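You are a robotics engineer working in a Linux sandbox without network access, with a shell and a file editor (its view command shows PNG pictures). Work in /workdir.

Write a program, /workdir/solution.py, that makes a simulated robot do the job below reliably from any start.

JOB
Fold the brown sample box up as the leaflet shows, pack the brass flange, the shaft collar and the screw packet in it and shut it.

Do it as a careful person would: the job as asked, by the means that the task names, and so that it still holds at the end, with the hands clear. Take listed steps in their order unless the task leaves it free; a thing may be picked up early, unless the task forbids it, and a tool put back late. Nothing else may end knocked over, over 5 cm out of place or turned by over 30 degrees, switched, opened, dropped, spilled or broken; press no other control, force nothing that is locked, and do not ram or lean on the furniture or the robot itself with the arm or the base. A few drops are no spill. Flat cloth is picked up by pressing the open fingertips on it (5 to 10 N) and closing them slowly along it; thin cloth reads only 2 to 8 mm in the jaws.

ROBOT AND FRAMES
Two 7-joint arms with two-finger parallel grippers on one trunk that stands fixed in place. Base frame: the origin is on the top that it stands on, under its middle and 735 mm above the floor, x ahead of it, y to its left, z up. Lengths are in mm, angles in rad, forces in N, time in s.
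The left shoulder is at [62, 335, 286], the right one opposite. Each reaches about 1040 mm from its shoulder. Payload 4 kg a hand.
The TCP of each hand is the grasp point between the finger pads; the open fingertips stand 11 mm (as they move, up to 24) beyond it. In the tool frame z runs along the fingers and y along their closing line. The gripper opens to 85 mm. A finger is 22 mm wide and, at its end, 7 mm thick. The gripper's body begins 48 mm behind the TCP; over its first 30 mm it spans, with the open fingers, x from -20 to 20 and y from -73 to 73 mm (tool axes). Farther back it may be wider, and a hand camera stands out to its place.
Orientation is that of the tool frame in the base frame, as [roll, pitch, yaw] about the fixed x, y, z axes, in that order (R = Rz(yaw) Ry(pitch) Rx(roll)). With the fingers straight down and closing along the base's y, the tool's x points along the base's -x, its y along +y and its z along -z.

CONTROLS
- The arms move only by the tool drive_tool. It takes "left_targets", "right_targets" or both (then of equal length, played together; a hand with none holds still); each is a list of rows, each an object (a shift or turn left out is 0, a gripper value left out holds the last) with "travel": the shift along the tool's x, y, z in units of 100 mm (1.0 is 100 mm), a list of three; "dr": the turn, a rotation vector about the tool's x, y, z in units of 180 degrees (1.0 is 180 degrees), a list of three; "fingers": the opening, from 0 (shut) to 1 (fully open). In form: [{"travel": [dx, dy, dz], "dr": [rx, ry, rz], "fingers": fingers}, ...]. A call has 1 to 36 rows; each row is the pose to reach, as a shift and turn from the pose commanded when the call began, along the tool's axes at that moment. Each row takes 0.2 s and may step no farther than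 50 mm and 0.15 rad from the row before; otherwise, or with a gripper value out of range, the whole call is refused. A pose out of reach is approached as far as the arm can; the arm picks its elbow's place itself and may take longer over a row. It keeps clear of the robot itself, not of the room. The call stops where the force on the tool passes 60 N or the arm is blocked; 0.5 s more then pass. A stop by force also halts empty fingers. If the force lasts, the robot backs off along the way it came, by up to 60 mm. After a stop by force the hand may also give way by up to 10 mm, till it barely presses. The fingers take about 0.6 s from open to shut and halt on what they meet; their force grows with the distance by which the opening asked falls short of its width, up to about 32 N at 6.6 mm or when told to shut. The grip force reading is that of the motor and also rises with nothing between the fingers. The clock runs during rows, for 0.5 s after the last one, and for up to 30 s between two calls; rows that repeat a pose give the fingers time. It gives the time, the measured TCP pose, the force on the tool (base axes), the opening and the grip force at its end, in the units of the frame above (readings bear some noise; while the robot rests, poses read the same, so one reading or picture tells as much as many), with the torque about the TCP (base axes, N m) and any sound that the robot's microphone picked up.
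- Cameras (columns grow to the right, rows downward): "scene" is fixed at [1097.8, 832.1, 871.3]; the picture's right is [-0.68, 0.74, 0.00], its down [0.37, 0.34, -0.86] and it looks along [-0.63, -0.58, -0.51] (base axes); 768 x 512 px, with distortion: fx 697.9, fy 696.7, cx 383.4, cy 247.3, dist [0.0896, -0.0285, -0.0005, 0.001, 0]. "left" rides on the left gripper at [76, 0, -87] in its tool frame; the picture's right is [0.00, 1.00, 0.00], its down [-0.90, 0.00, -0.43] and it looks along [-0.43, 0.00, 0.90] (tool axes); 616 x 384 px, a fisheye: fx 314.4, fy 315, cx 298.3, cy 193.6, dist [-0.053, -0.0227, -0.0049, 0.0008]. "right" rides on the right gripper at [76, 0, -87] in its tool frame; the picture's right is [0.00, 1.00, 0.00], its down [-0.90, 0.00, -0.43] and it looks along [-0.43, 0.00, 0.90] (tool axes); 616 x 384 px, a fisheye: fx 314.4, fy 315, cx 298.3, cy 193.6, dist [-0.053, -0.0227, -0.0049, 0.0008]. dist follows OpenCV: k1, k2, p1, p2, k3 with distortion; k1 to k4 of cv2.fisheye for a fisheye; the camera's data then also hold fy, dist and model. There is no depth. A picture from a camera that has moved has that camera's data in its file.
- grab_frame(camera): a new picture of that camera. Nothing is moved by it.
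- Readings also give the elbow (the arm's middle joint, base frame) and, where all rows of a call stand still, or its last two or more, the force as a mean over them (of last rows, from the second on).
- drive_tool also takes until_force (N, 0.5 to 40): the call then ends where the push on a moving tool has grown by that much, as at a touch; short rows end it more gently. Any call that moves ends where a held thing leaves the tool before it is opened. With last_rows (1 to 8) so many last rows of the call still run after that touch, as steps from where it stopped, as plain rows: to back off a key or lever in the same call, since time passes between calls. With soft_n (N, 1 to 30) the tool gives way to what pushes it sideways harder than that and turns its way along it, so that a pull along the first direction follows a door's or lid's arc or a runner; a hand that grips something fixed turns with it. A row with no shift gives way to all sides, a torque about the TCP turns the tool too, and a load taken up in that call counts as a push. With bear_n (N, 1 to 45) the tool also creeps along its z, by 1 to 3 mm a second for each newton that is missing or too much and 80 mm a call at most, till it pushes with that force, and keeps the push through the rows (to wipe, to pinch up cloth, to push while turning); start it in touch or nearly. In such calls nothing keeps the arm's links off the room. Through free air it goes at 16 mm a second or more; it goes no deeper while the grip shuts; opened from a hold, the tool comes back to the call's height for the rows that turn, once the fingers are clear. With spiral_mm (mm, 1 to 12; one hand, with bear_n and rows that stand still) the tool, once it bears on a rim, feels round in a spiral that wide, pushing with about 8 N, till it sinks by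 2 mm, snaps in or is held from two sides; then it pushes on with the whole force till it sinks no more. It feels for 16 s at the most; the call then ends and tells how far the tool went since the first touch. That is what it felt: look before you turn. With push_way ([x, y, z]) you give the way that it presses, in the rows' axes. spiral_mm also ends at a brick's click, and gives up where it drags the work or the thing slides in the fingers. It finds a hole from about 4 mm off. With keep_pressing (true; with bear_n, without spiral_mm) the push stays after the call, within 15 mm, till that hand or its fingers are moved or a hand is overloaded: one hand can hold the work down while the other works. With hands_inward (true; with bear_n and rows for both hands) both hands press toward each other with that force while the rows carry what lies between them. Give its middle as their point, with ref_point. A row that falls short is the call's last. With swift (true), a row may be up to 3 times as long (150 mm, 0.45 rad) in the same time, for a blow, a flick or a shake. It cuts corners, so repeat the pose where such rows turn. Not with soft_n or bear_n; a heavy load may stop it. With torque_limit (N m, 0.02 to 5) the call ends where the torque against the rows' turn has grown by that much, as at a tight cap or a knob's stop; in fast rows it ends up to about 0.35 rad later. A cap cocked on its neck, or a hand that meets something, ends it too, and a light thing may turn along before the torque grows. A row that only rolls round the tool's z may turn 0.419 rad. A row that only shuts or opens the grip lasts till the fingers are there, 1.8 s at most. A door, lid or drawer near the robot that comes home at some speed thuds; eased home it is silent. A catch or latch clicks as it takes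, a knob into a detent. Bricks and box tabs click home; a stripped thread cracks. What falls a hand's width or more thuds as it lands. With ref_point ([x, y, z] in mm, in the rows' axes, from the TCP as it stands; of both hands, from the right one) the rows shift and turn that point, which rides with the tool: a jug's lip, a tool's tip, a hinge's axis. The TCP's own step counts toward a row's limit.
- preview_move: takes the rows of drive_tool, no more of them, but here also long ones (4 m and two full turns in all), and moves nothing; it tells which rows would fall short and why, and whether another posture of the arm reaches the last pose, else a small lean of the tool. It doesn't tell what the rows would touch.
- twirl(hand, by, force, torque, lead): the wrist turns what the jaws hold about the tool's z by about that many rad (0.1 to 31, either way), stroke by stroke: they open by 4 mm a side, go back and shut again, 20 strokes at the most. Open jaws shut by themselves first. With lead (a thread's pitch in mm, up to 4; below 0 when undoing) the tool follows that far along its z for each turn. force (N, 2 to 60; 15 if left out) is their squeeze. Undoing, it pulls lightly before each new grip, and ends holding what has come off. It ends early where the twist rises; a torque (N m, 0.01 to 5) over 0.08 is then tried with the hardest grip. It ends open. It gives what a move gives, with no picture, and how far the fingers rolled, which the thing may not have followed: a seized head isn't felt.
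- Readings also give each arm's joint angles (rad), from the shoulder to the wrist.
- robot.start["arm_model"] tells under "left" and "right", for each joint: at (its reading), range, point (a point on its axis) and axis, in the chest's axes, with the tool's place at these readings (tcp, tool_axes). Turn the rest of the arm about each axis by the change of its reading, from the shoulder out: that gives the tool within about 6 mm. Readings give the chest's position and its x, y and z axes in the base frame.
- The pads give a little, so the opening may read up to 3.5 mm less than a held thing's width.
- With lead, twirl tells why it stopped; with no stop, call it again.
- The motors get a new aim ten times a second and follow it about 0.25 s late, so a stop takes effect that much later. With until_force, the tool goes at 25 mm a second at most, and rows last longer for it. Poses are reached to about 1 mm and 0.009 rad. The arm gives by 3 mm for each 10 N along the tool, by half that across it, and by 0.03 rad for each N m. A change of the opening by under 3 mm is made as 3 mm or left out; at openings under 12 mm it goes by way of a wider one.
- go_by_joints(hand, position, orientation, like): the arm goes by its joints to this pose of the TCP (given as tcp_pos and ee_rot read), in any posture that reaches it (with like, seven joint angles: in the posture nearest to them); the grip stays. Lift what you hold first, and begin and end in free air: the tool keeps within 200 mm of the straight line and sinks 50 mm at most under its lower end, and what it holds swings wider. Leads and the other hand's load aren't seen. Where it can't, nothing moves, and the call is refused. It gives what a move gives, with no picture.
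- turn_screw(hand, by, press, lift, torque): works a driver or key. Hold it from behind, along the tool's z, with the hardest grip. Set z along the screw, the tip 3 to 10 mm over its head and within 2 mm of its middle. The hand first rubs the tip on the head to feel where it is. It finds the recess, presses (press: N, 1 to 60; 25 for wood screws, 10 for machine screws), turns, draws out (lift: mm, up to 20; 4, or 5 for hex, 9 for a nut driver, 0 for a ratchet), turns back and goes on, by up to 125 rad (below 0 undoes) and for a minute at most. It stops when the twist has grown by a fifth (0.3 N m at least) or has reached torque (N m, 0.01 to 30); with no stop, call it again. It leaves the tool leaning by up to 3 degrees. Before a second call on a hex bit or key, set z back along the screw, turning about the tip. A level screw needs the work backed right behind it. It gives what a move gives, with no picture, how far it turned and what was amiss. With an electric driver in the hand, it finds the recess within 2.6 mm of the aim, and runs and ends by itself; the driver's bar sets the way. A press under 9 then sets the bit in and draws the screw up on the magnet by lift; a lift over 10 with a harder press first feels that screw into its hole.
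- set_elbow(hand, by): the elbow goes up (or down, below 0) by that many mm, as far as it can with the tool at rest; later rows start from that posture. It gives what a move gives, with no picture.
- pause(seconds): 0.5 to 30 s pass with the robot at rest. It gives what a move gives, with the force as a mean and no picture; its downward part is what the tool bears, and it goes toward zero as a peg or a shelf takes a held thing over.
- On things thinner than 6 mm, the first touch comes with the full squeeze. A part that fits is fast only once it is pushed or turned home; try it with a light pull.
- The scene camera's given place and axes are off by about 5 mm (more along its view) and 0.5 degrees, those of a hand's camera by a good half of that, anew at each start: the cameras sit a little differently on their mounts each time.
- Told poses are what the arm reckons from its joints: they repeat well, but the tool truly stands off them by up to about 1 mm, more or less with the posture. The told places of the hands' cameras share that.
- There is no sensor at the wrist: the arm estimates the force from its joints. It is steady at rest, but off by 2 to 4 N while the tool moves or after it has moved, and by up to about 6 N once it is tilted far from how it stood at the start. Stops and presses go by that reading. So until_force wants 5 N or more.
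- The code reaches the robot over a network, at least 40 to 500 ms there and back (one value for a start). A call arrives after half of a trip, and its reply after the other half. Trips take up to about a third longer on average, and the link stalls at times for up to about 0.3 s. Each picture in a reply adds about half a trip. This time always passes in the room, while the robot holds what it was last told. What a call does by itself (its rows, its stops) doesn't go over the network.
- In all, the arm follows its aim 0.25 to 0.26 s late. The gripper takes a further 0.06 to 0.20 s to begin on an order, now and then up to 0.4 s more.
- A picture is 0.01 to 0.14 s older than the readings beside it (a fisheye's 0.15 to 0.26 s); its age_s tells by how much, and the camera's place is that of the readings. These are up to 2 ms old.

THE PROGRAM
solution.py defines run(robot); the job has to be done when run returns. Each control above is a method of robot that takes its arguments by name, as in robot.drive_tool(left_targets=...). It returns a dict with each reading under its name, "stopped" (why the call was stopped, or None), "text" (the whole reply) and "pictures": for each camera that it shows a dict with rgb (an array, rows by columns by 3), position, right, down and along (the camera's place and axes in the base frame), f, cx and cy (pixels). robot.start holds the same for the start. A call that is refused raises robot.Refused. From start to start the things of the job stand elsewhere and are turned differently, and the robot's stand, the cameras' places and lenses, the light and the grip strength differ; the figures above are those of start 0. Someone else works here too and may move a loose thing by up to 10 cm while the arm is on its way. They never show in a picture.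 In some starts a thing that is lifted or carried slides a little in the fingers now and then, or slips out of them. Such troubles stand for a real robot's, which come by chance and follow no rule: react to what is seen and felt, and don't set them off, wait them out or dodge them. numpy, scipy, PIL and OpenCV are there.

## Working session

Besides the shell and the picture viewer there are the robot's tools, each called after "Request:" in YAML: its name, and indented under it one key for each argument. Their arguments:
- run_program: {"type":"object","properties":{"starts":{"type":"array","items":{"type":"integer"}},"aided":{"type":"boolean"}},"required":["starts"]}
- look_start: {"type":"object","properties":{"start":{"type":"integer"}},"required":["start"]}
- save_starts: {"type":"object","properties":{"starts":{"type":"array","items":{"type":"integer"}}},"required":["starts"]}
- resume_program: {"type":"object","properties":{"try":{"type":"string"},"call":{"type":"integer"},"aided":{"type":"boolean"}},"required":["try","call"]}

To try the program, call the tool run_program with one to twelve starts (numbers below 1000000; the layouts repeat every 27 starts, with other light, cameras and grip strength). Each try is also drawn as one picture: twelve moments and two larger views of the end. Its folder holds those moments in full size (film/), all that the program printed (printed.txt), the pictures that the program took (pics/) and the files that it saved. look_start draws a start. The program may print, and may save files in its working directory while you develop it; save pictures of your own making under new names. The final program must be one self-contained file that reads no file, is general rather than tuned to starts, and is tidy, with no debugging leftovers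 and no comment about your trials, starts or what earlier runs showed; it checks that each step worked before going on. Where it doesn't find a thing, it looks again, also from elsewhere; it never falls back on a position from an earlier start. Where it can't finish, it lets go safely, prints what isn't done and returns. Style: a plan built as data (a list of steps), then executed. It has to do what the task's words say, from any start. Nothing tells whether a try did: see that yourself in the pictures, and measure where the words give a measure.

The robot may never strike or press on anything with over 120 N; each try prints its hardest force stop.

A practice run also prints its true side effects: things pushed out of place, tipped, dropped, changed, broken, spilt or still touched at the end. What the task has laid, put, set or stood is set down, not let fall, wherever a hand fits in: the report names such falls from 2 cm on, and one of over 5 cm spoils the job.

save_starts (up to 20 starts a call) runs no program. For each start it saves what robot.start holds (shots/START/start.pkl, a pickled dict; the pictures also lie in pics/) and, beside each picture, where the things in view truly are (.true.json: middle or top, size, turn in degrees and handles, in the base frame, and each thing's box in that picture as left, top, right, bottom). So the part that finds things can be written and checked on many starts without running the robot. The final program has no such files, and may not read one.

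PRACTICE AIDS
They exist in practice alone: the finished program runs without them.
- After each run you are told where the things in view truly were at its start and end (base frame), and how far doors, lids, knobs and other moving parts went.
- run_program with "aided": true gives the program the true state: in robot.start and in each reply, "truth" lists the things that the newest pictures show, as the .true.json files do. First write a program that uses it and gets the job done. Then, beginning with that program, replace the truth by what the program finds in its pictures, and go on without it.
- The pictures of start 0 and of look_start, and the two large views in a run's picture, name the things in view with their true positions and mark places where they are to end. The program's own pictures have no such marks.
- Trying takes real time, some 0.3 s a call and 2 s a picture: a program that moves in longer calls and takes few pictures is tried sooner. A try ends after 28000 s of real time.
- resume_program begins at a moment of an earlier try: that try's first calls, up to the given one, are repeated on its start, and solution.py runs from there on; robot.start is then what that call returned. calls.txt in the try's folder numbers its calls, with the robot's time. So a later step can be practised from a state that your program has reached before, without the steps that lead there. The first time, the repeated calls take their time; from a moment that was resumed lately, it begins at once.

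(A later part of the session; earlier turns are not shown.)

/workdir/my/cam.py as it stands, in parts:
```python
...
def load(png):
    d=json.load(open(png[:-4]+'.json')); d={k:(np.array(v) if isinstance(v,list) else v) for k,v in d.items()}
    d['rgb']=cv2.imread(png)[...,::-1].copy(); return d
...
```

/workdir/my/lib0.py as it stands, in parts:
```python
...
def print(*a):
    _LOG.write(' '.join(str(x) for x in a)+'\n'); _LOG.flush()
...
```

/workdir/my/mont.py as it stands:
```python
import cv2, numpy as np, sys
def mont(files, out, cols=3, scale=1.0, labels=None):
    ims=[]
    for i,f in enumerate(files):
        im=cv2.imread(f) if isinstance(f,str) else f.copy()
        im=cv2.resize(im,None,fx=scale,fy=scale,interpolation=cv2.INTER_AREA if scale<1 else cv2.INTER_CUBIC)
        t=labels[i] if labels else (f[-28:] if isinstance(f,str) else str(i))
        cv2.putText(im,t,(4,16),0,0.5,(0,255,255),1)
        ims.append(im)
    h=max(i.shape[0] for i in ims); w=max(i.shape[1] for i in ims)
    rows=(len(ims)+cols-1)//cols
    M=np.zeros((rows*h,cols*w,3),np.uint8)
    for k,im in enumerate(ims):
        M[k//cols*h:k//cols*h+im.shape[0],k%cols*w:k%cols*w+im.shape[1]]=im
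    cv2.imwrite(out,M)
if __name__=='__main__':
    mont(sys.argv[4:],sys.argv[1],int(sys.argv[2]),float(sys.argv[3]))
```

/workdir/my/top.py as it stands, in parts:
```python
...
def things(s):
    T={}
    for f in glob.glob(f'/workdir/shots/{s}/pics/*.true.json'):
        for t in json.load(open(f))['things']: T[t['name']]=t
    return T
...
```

View /workdir/my/a.png

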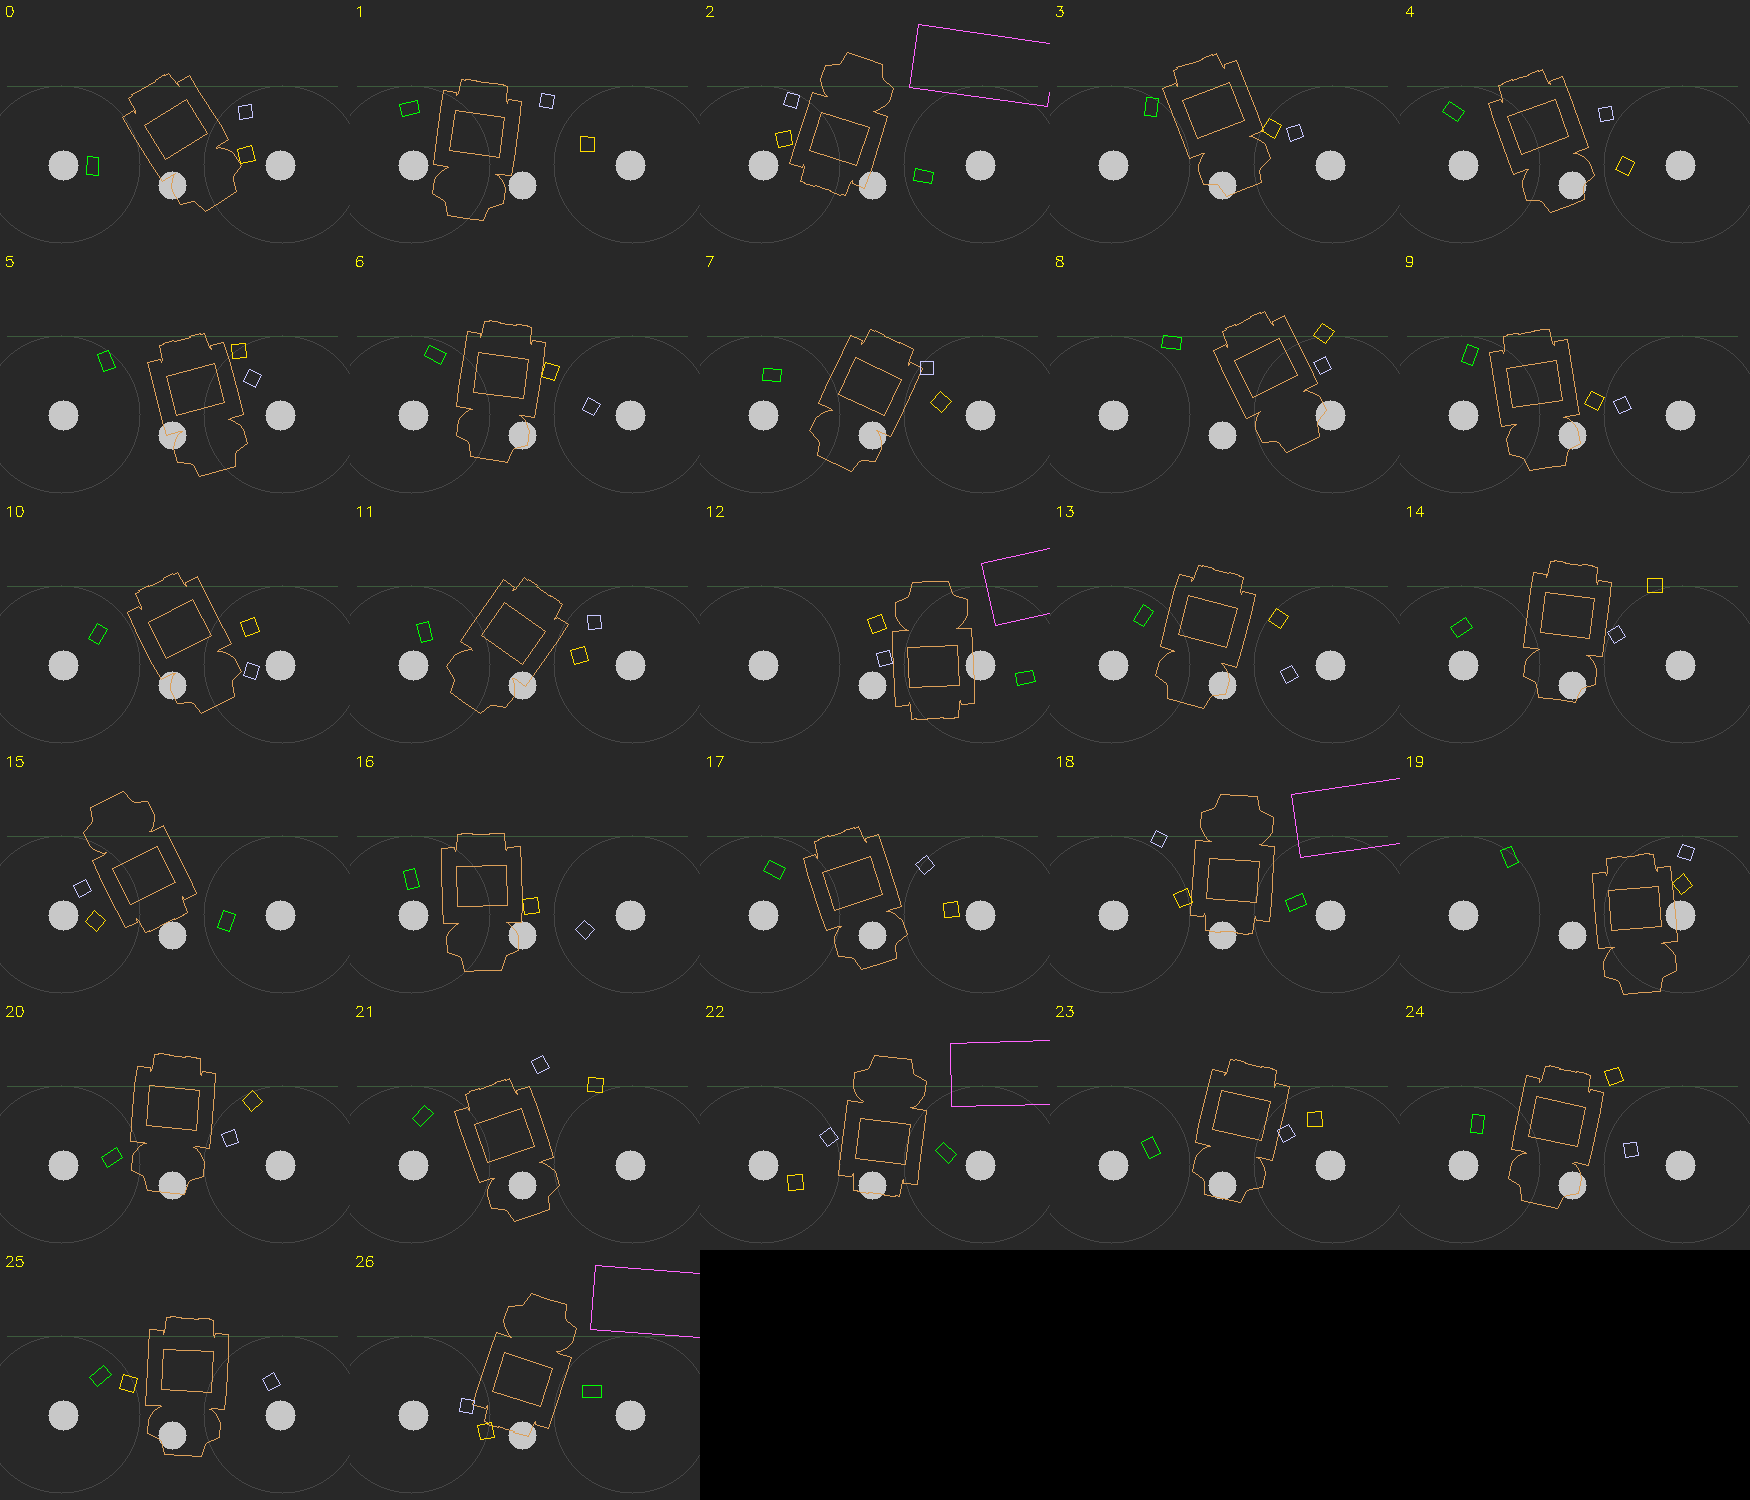

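```bash
cd /workdir/my; python mont.py m1.png 4 0.55 ../shots/{2,12,15,19,8,1,5,22,11,9,18,26}/pics/000_scene.png; cat ../shots/0/pics/000_scene.true.json | head -c 2500
```

```text
{"time_s": 0.0, "things": [{"name": "brown sample box", "centre": [169.0, -12.0, 2.0], "size": [153.0, 123.0, 3.0], "yaw": 122.0, "tilt": 0, "foot_top_z": [0.0, 3.0], "box": [343, 278, 422, 317]}, {"name": "brass flange", "centre": [93.0, -225.0, 9.0], "size": [44.0, 44.0, 18.0], "yaw": 13.0, "tilt": 0, "foot_top_z": [0.0, 18.0], "box": [331, 241, 349, 255]}, {"name": "brown sample box inside", "top": [168.0, -13.0, 3.0], "size": [126.0, 86.0], "yaw": 122.0}, {"name": "shaft collar", "centre": [222.0, -222.0, 9.0], "size": [40.0, 40.0, 17.0], "yaw": 97.0, "tilt": 0, "foot_top_z": [0.0, 17.0], "box": [292, 262, 309, 277]}, {"name": "screw packet", "centre": [59.0, 241.0, 9.0], "size": [55.0, 36.0, 18.0], "yaw": -3.0, "tilt": 0, "foot_top_z": [0.0, 18.0], "box": [495, 305, 526, 330]}, {"name": "brown sample box inner wall", "centre": [284.0, 59.0, 2.0], "handles": [[296.0, 67.0, 2.0]], "moves": "turns", "axis": [0.53, -0.85, 0.0], "pivot": [265.0, 48.0, 2.0], "now": -0.0, "shut_open": [90.0, 0.0], "box": [335, 324, 410, 346]}, {"name": "brown sample box left front ear", "centre": [295.0, -51.0, 2.0], "handles": [[309.0, -31.0, 2.0]], "moves": "turns", "axis": [0.53, -0.85, 0.0], "pivot": [271.0, -66.0, 2.0], "now": -0.0, "shut_open": [90.0, 0.0], "box": [319, 306, 342, 326]}, {"name": "brown sample box wall top", "centre": [263.0, 46.0, 2.0], "moves": "turns", "axis": [0.53, -0.85, 0.0], "pivot": [260.0, 44.0, 2.0], "now": -0.0, "shut_open": [90.0, 0.0], "box": [339, 322, 410, 331]}, {"name": "brown sample box front wall", "centre": [241.0, 32.0, 2.0], "moves": "turns", "axis": [0.53, -0.85, 0.0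], "pivot": [221.0, 20.0, 2.0], "now": -0.0, "shut_open": [90.0, 0.0], "box": [337, 309, 415, 331]}]}
```

View /workdir/my/m1.png

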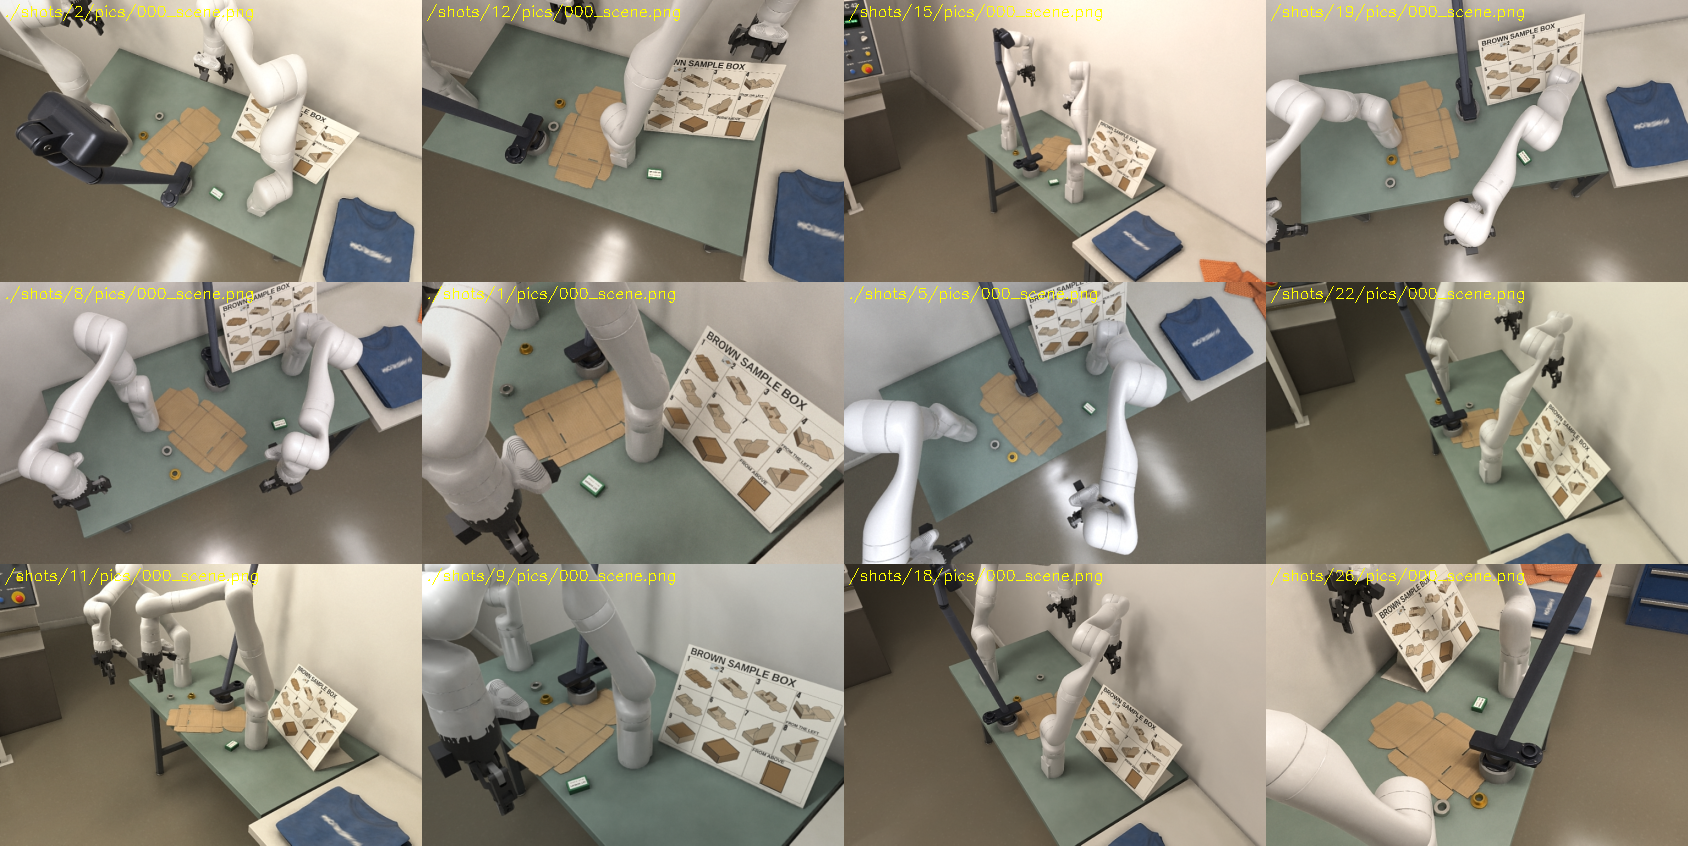

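```bash
cd /workdir/my; python - <<'E'
import pickle,numpy as np
for s in range(27):
    d=pickle.load(open(f'/workdir/shots/{s}/start.pkl','rb'))
    print(s,*[(np.round(d[h+'_tcp_pos']).astype(int).tolist(),round(d[h+'_ee_rot'][2],1),np.round(d[h+'_joint angles'],1).tolist()) for h in('left','right')])
E
sed -n 1,25p clear.py; cat /workdir/runs/045_start23/printed.txt /workdir/runs/045_start26/printed.txt
```

```text
0 ([541, 47, 324], 3.1, [0.4, 0.6, -0.4, 0.9, 0.2, 1.6, 2.5]) ([557, -455, 256], 3.1, [0.2, 0.6, 0.9, 1.3, -0.5, 1.4, -2.5])
1 ([434, 467, 316], 3.1, [0.5, 0.3, 1.1, 1.6, -0.3, 1.4, -2.4]) ([376, 22, 332], 3.1, [0.9, 0.4, 0.1, 1.3, -0.0, 1.5, 2.3])
2 ([362, 534, 341], 3.1, [-0.2, 0.1, 0.4, 1.6, -0.1, 1.4, -2.5]) ([376, 14, 309], 3.1, [0.8, 0.4, 0.0, 1.4, -0.0, 1.4, 2.3])
3 ([446, 112, 318], 3.1, [0.1, 0.4, -0.6, 1.4, 0.2, 1.4, 2.4]) ([505, -202, 272], -3.1, [-0.3, 0.6, -0.9, 1.5, 0.5, 1.4, 2.5])
4 ([426, 460, 302], -3.1, [0.1, 0.2, 0.5, 1.7, -0.1, 1.3, -2.7]) ([372, -52, 319], -3.1, [0.6, 0.3, -0.2, 1.5, 0.0, 1.4, 2.4])
5 ([543, -28, 280], 3.1, [0.6, 0.8, -0.2, 0.8, 0.1, 1.6, 2.4]) ([443, -442, 293], 3.1, [0.4, 0.3, 0.9, 1.7, -0.2, 1.3, -2.6])
6 ([449, 307, 272], -3.1, [-0.8, 0.5, -1.3, 1.7, 0.5, 1.3, 2.6]) ([432, -156, 340], -3.1, [-0.1, 0.3, -0.8, 1.5, 0.2, 1.4, 2.5])
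7 ([496, 222, 247], -3.1, [-0.2, 0.5, -0.6, 1.6, 0.3, 1.2, 2.7]) ([480, -254, 244], 3.1, [-0.4, 0.5, -0.9, 1.6, 0.4, 1.2, 2.6])
8 ([542, -30, 300], 3.1, [0.5, 0.8, -0.4, 0.8, 0.3, 1.6, 2.4]) ([365, -566, 341], 3.1, [-0.4, 0.2, 0.4, 1.6, -0.1, 1.4, -2.4])
9 ([477, 458, 332], 3.1, [0.4, 0.4, 1.1, 1.4, -0.4, 1.5, -2.4]) ([375, -34, 289], 3.1, [0.7, 0.3, -0.1, 1.5, 0.0, 1.3, 2.4])
10 ([541, 50, 311], 3.1, [0.4, 0.6, -0.4, 1.0, 0.2, 1.6, 2.5]) ([422, -398, 286], 3.1, [0.9, 0.5, 1.5, 1.8, -0.5, 1.4, -2.4])
11 ([434, 150, 329], 3.1, [-0.1, 0.3, -0.7, 1.5, 0.2, 1.4, 2.5]) ([514, -177, 234], 3.1, [-0.1, 0.6, -0.8, 1.5, 0.4, 1.2, 2.5])
12 ([370, -67, 267], -3.1, [0.9, 0.5, 0.1, 1.3, -0.0, 1.3, 2.3]) ([408, -632, 282], -3.1, [-0.6, 0.4, 0.2, 1.5, -0.1, 1.3, -2.4])
13 ([426, 172, 308], 3.1, [-0.0, 0.3, -0.6, 1.6, 0.2, 1.3, 2.6]) ([412, -204, 339], 3.1, [-0.6, 0.4, -1.3, 1.6, 0.4, 1.5, 2.4])
14 ([433, 157, 254], -3.1, [-0.1, 0.4, -0.7, 1.7, 0.3, 1.2, 2.5]) ([478, -259, 290], 3.1, [-0.6, 0.7, -1.4, 1.5, 0.6, 1.5, 2.4])
15 ([422, 623, 261], -3.1, [-0.6, 0.4, 0.2, 1.5, -0.1, 1.2, -2.4]) ([374, 38, 241], -3.1, [0.9, 0.5, -0.0, 1.5, 0.0, 1.2, 2.3])
16 ([444, 607, 249], 3.1, [-0.4, 0.4, 0.3, 1.5, -0.2, 1.2, -2.4]) ([374, 46, 257], 3.1, [0.9, 0.5, -0.0, 1.4, 0.0, 1.3, 2.3])
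17 ([427, 170, 281], -3.1, [-0.1, 0.3, -0.7, 1.6, 0.2, 1.3, 2.5]) ([484, -246, 247], 3.1, [-0.4, 0.5, -0.9, 1.6, 0.4, 1.2, 2.6])
18 ([427, 171, 342], 3.1, [0.0, 0.2, -0.5, 1.5, 0.1, 1.4, 2.6]) ([427, -170, 318], 3.1, [-0.2, 0.3, -0.8, 1.5, 0.2, 1.4, 2.5])
19 ([538, -73, 315], 3.1, [0.6, 0.9, -0.3, 0.5, 0.2, 1.8, 2.4]) ([427, -619, 258], -3.1, [-0.5, 0.4, 0.2, 1.5, -0.1, 1.2, -2.4])
20 ([450, 90, 243], 3.1, [0.3, 0.4, -0.4, 1.5, 0.2, 1.2, 2.4]) ([416, -350, 266], -3.1, [1.0, 0.4, 1.5, 1.8, -0.5, 1.3, -2.5])
21 ([486, 243, 243], -3.1, [-0.2, 0.4, -0.6, 1.6, 0.3, 1.2, 2.7]) ([450, -94, 236], 3.1, [0.2, 0.5, -0.5, 1.6, 0.2, 1.2, 2.4])
22 ([459, 292, 286], -3.1, [-0.7, 0.5, -1.2, 1.6, 0.5, 1.4, 2.5]) ([440, -135, 292], -3.1, [-0.0, 0.4, -0.7, 1.5, 0.2, 1.3, 2.4])
23 ([541, 45, 338], 3.1, [0.4, 0.6, -0.3, 0.9, 0.2, 1.6, 2.5]) ([410, -357, 314], 3.1, [2.0, -0.7, 1.3, 1.7, 0.7, 1.6, 2.4])
24 ([481, 253, 288], 3.1, [-0.4, 0.4, -0.9, 1.5, 0.4, 1.3, 2.6]) ([438, -142, 333], 3.1, [-0.0, 0.3, -0.7, 1.4, 0.2, 1.4, 2.5])
25 ([426, 172, 292], 3.1, [-0.1, 0.3, -0.6, 1.6, 0.2, 1.3, 2.6]) ([499, -216, 294], 3.1, [-0.4, 0.6, -1.1, 1.4, 0.5, 1.4, 2.4])
26 ([481, 253, 277], 3.1, [-0.5, 0.5, -1.1, 1.6, 0.5, 1.4, 2.5]) ([444, -116, 306], -3.1, [0.1, 0.4, -0.6, 1.5, 0.2, 1.4, 2.4])
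def hand_boxes(g):
    o=42.5*g; t=24-13*g**2.2
    bx=[((0,0,-122),(30,30,24)),((0,0,-75),(18,42,27)),((-46,0,-101),(11,16,19)),((80,0,-101),(20,15,19)),((50,0,-115),(15,8,8)),((57,0,-153),(23,45,12))]
    for s in(-1,1):
        bx+=[((0,s*(o+3.5),t-18),(11,3.5,18)),((0,s*(o+10),t-21),(8,3,15)),((0,s*(o+15),t-44),(18,15,8))]
        y=o+30; y2=63+10*g
        bx+=[((0,s*(y+(y2-y)*k-10),t-50-k*(34+10*g)),(18,10,7)) for k in(0.15,0.4,0.7,1)]
    return np.array([b[0] for b in bx],float),np.array([b[1] for b in bx],float)
_U=np.array([(x,y,z) for x in(-1,0,1) for y in(-1,0,1) for z in(-1,0,1)],float)
def body(A,q,g):
    c,C,P,_=A.fk(q); m,h=hand_boxes(g)
    pts=(m[:,None]+h[:,None]*_U).reshape(-1,3)@C.T+c
    caps=[(c-C[:,2]*137,P[5],38),(P[5],P[5],58),(P[5],P[3],42),(P[3],P[3],65),(P[3],P[1],48),(P[1],P[1]*[1,1,0],50)]
    sp=np.concatenate([np.c_[np.linspace(a,b,14),np.full(14,r)] for a,b,r in caps])
    return dict(c=c,C=C,m=m,h=h,pts=np.r_[np.c_[pts,np.zeros(len(pts))],sp],sp=sp,hp=pts)
def sdf(Bd,X):
    L=(X[:,:3]-Bd['c'])@Bd['C']; d=np.abs(L[:,None]-Bd['m'])-Bd['h']
    d1=(np.linalg.norm(np.maximum(d,0),axis=2)+np.minimum(d.max(2),0)).min(1)
    d2=(np.linalg.norm(X[:,None,:3]-Bd['sp'][:,:3],axis=2)-Bd['sp'][:,3]).min(1)
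    return (np.minimum(d1,d2)-X[:,3]).min()
def clearance(b):
    L,R=[body(b.arm[h],np.array(b.last[h+'_joint angles']),b.last[h+'_opening']/85) for h in('left','right')]
    return min(sdf(L,R['pts']),sdf(R,L['pts']))
def lean(R,d,deg): return rax(np.cross([0,0,1.],d),deg)@R
def at(P,R,pt=(0,0,24.)): return (P-R@np.array(pt,float),R)
left [0.304, 0.037, -0.311, 1.78, 0.014, 1.326, -0.621] [74.9, 331.0, 706.1]
right [1.925, -1.087, 0.771, 1.89, 0.77, 2.047, 3.063] [195.1, -675.0, 484.9]
left [-1.534, -0.813, -1.091, 1.763, -0.714, 1.775, 0.438] [39.9, 20.8, 571.0]
right [0.026, 0.052, -0.606, 1.775, 0.031, 1.321, -0.641] [78.1, -336.1, 705.8]
```

Request:
save_starts:
  starts: [29,50,53]

```text
shots/29: start.pkl, pics/000_scene.true.json, pics/000_right.true.json, pics/000_left.true.json
shots/50: start.pkl, pics/000_scene.true.json, pics/000_right.true.json, pics/000_left.true.json
shots/53: start.pkl, pics/000_scene.true.json, pics/000_right.true.json, pics/000_left.true.json
```

```bash
cd /workdir/my; python - <<'E'
import pickle,numpy as np
from top import things
for s in (2,29,23,50,26,53):
    d=pickle.load(open(f'/workdir/shots/{s}/start.pkl','rb')); T=things(s)
    print(s,*[(np.round(d[h+'_tcp_pos']).astype(int).tolist(),np.round(d[h+'_joint angles'],1).tolist()) for h in('left','right')],[(T[n]['centre'][:2],T[n]['yaw']) for n in('brown sample box','brass flange')],d['pictures']['scene']['position'])
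print(d['arm_model']['left'])
E
cat kin.py | head -50; grep -n "elbow" lib0.py e*.py | head
```

```text
2 ([362, 534, 341], [-0.2, 0.1, 0.4, 1.6, -0.1, 1.4, -2.5]) ([376, 14, 309], [0.8, 0.4, 0.0, 1.4, -0.0, 1.4, 2.3]) [([140.0, 100.0], -108.0), ([140.0, 266.0], -169.0)] [-192.4 -212.4 1145.5]
29 ([423, 622, 292], [-0.5, 0.4, 0.3, 1.4, -0.1, 1.3, -2.4]) ([371, 62, 312], [0.9, 0.5, 0.0, 1.2, -0.0, 1.4, 2.3]) [([140.0, 100.0], -108.0), ([140.0, 266.0], -169.0)] [-193.8  121.8 1224.9]
23 ([541, 45, 338], [0.4, 0.6, -0.3, 0.9, 0.2, 1.6, 2.5]) ([410, -357, 314], [2.0, -0.7, 1.3, 1.7, 0.7, 1.6, 2.4]) [([211.0, -60.0], 77.0), ([200.0, -281.0], -177.0)] [ 474.9 -199.9 1087.9]
50 ([377, 3, 247], [0.9, 0.4, 0.1, 1.6, -0.1, 1.2, 2.4]) ([448, -439, 286], [0.5, 0.3, 1.0, 1.7, -0.3, 1.3, -2.5]) [([211.0, -60.0], 77.0), ([200.0, -281.0], -177.0)] [ 830.   993.7 1488.7]
26 ([481, 253, 277], [-0.5, 0.5, -1.1, 1.6, 0.5, 1.4, 2.5]) ([444, -116, 306], [0.1, 0.4, -0.6, 1.5, 0.2, 1.4, 2.4]) [([168.0, -1.0], -108.0), ([12.0, 110.0], 101.0)] [-162.   558.   816.1]
53 ([420, 187, 272], [-0.2, 0.3, -0.7, 1.7, 0.2, 1.2, 2.6]) ([449, -97, 316], [0.3, 0.4, -0.3, 1.4, 0.1, 1.4, 2.5]) [([168.0, -1.0], -108.0), ([12.0, 110.0], 101.0)] [-291.   471.1 1217.9]
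{'at': [-0.16528, 0.30212, -0.70686, 1.69821, 0.20804, 1.21702, 2.55062], 'range': [[-3.05433, 3.05433], [-2.19911, 2.19911], [-3.05433, 3.05433], [0.03491, 2.53073], [-3.05433, 3.05433], [-2.04204, 2.04204], [-3.05433, 3.05433]], 'point': [[60.0, 330.0, -128.3], [59.1, 335.3, 0.0], [119.8, 351.9, 200.9], [178.5, 356.8, 403.0], [337.7, 242.3, 332.1], [420.1, 186.8, 295.5], [420.2, 186.6, 128.1]], 'axis': [[0.0, 0.0, -1.0], [-0.1646, 0.9864, 0.0], [0.2935, 0.049, 0.9547], [0.4864, 0.8521, -0.1932], [0.779, -0.5231, -0.3458], [0.5576, 0.8301, 0.0006], [0.0009, 0.0001, -1.0]], 'slides': [False, False, False, False, False, False, False], 'tcp': [420.3, 186.6, -14.0], 'tool_axes': [[-1.0, 0.0005, -0.0009], [0.0005, 1.0, 0.0001], [0.0009, 0.0001, -1.0]]}
def skew(a): return np.array([[0,-a[2],a[1]],[a[2],0,-a[0]],[-a[1],a[0],0.]])
class Arm:
    def __init__(s,start,h):
        m=start['arm_model'][h]; C=np.array(start['chest axes'],float).T; o=np.array(start['chest position'],float)
        s.at=np.array(m['at']); s.lim=np.array(m['range']); s.pt=np.array(m['point'])@C.T+o
        s.ax=np.array([unit(a) for a in m['axis']])@C.T; s.tcp=C@np.array(m['tcp'])+o
        u,_,v=np.linalg.svd(C@np.array(m['tool_axes']).T); s.R0=u@v
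        s.K=[skew(a) for a in s.ax]; s.K2=[k@k for k in s.K]; s.h=h
    def fk(s,q):
        R=np.eye(3); t=np.zeros(3); P=np.empty((7,3)); A=np.empty((7,3))
        for i,d in enumerate(q-s.at):
            P[i]=R@s.pt[i]+t; A[i]=R@s.ax[i]
            R=R@(np.eye(3)+np.sin(d)*s.K[i]+(1-np.cos(d))*s.K2[i]); t=P[i]-R@s.pt[i]
        return R@s.tcp+t,R@s.R0,P,A
    def ik(s,p,R,q0,j3=None,it=60,wrap=True):
        q=np.array(q0,float)
        for _ in range(it):
            c,C,P,A=s.fk(q)
            e=np.r_[(p-c)/300,cv2.Rodrigues(R@C.T)[0].ravel()]
            J=np.vstack([np.cross(A,c-P).T/300,A.T])
            if j3 is not None: J=np.vstack([J,np.eye(7)[2]]); e=np.r_[e,j3-q[2]]
            if np.abs(e).max()<3e-4: break
            d=J.T@np.linalg.solve(J@J.T+1e-4*np.eye(len(e)),e); q+=d*min(1,0.5/np.abs(d).max())
        else: return None
        return (q+np.pi)%(2*np.pi)-np.pi if wrap else q
    def seed(s,p,R):
        w=p-309*R[:,2]-s.pt[0]; return np.array([np.arctan2(w[1],w[0])*s.ax[0][2],0.3,0,1.9,0,0.9,0])
    def margin(s,q): return np.minimum(q-s.lim[:,0],s.lim[:,1]-q)
    def solve(s,p,R,j3s=(0,.3,-.3,.6,-.6,.9,-.9),need=0.25):
        best=None
        for j3 in j3s:
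            q0=s.seed(p,R); c,C,P,A=s.fk(q0); q0[6]+=cv2.Rodrigues(R@C.T)[0].ravel()@A[6]
            q=s.ik(p,R,q0,j3)
            if q is None: continue
            m=s.margin(q)[[0,1,2,4,5,6]].min()
            if best is None or m>best[0]: best=(m,q)
            if m>need: break
        return None if best is None else best[1]
```

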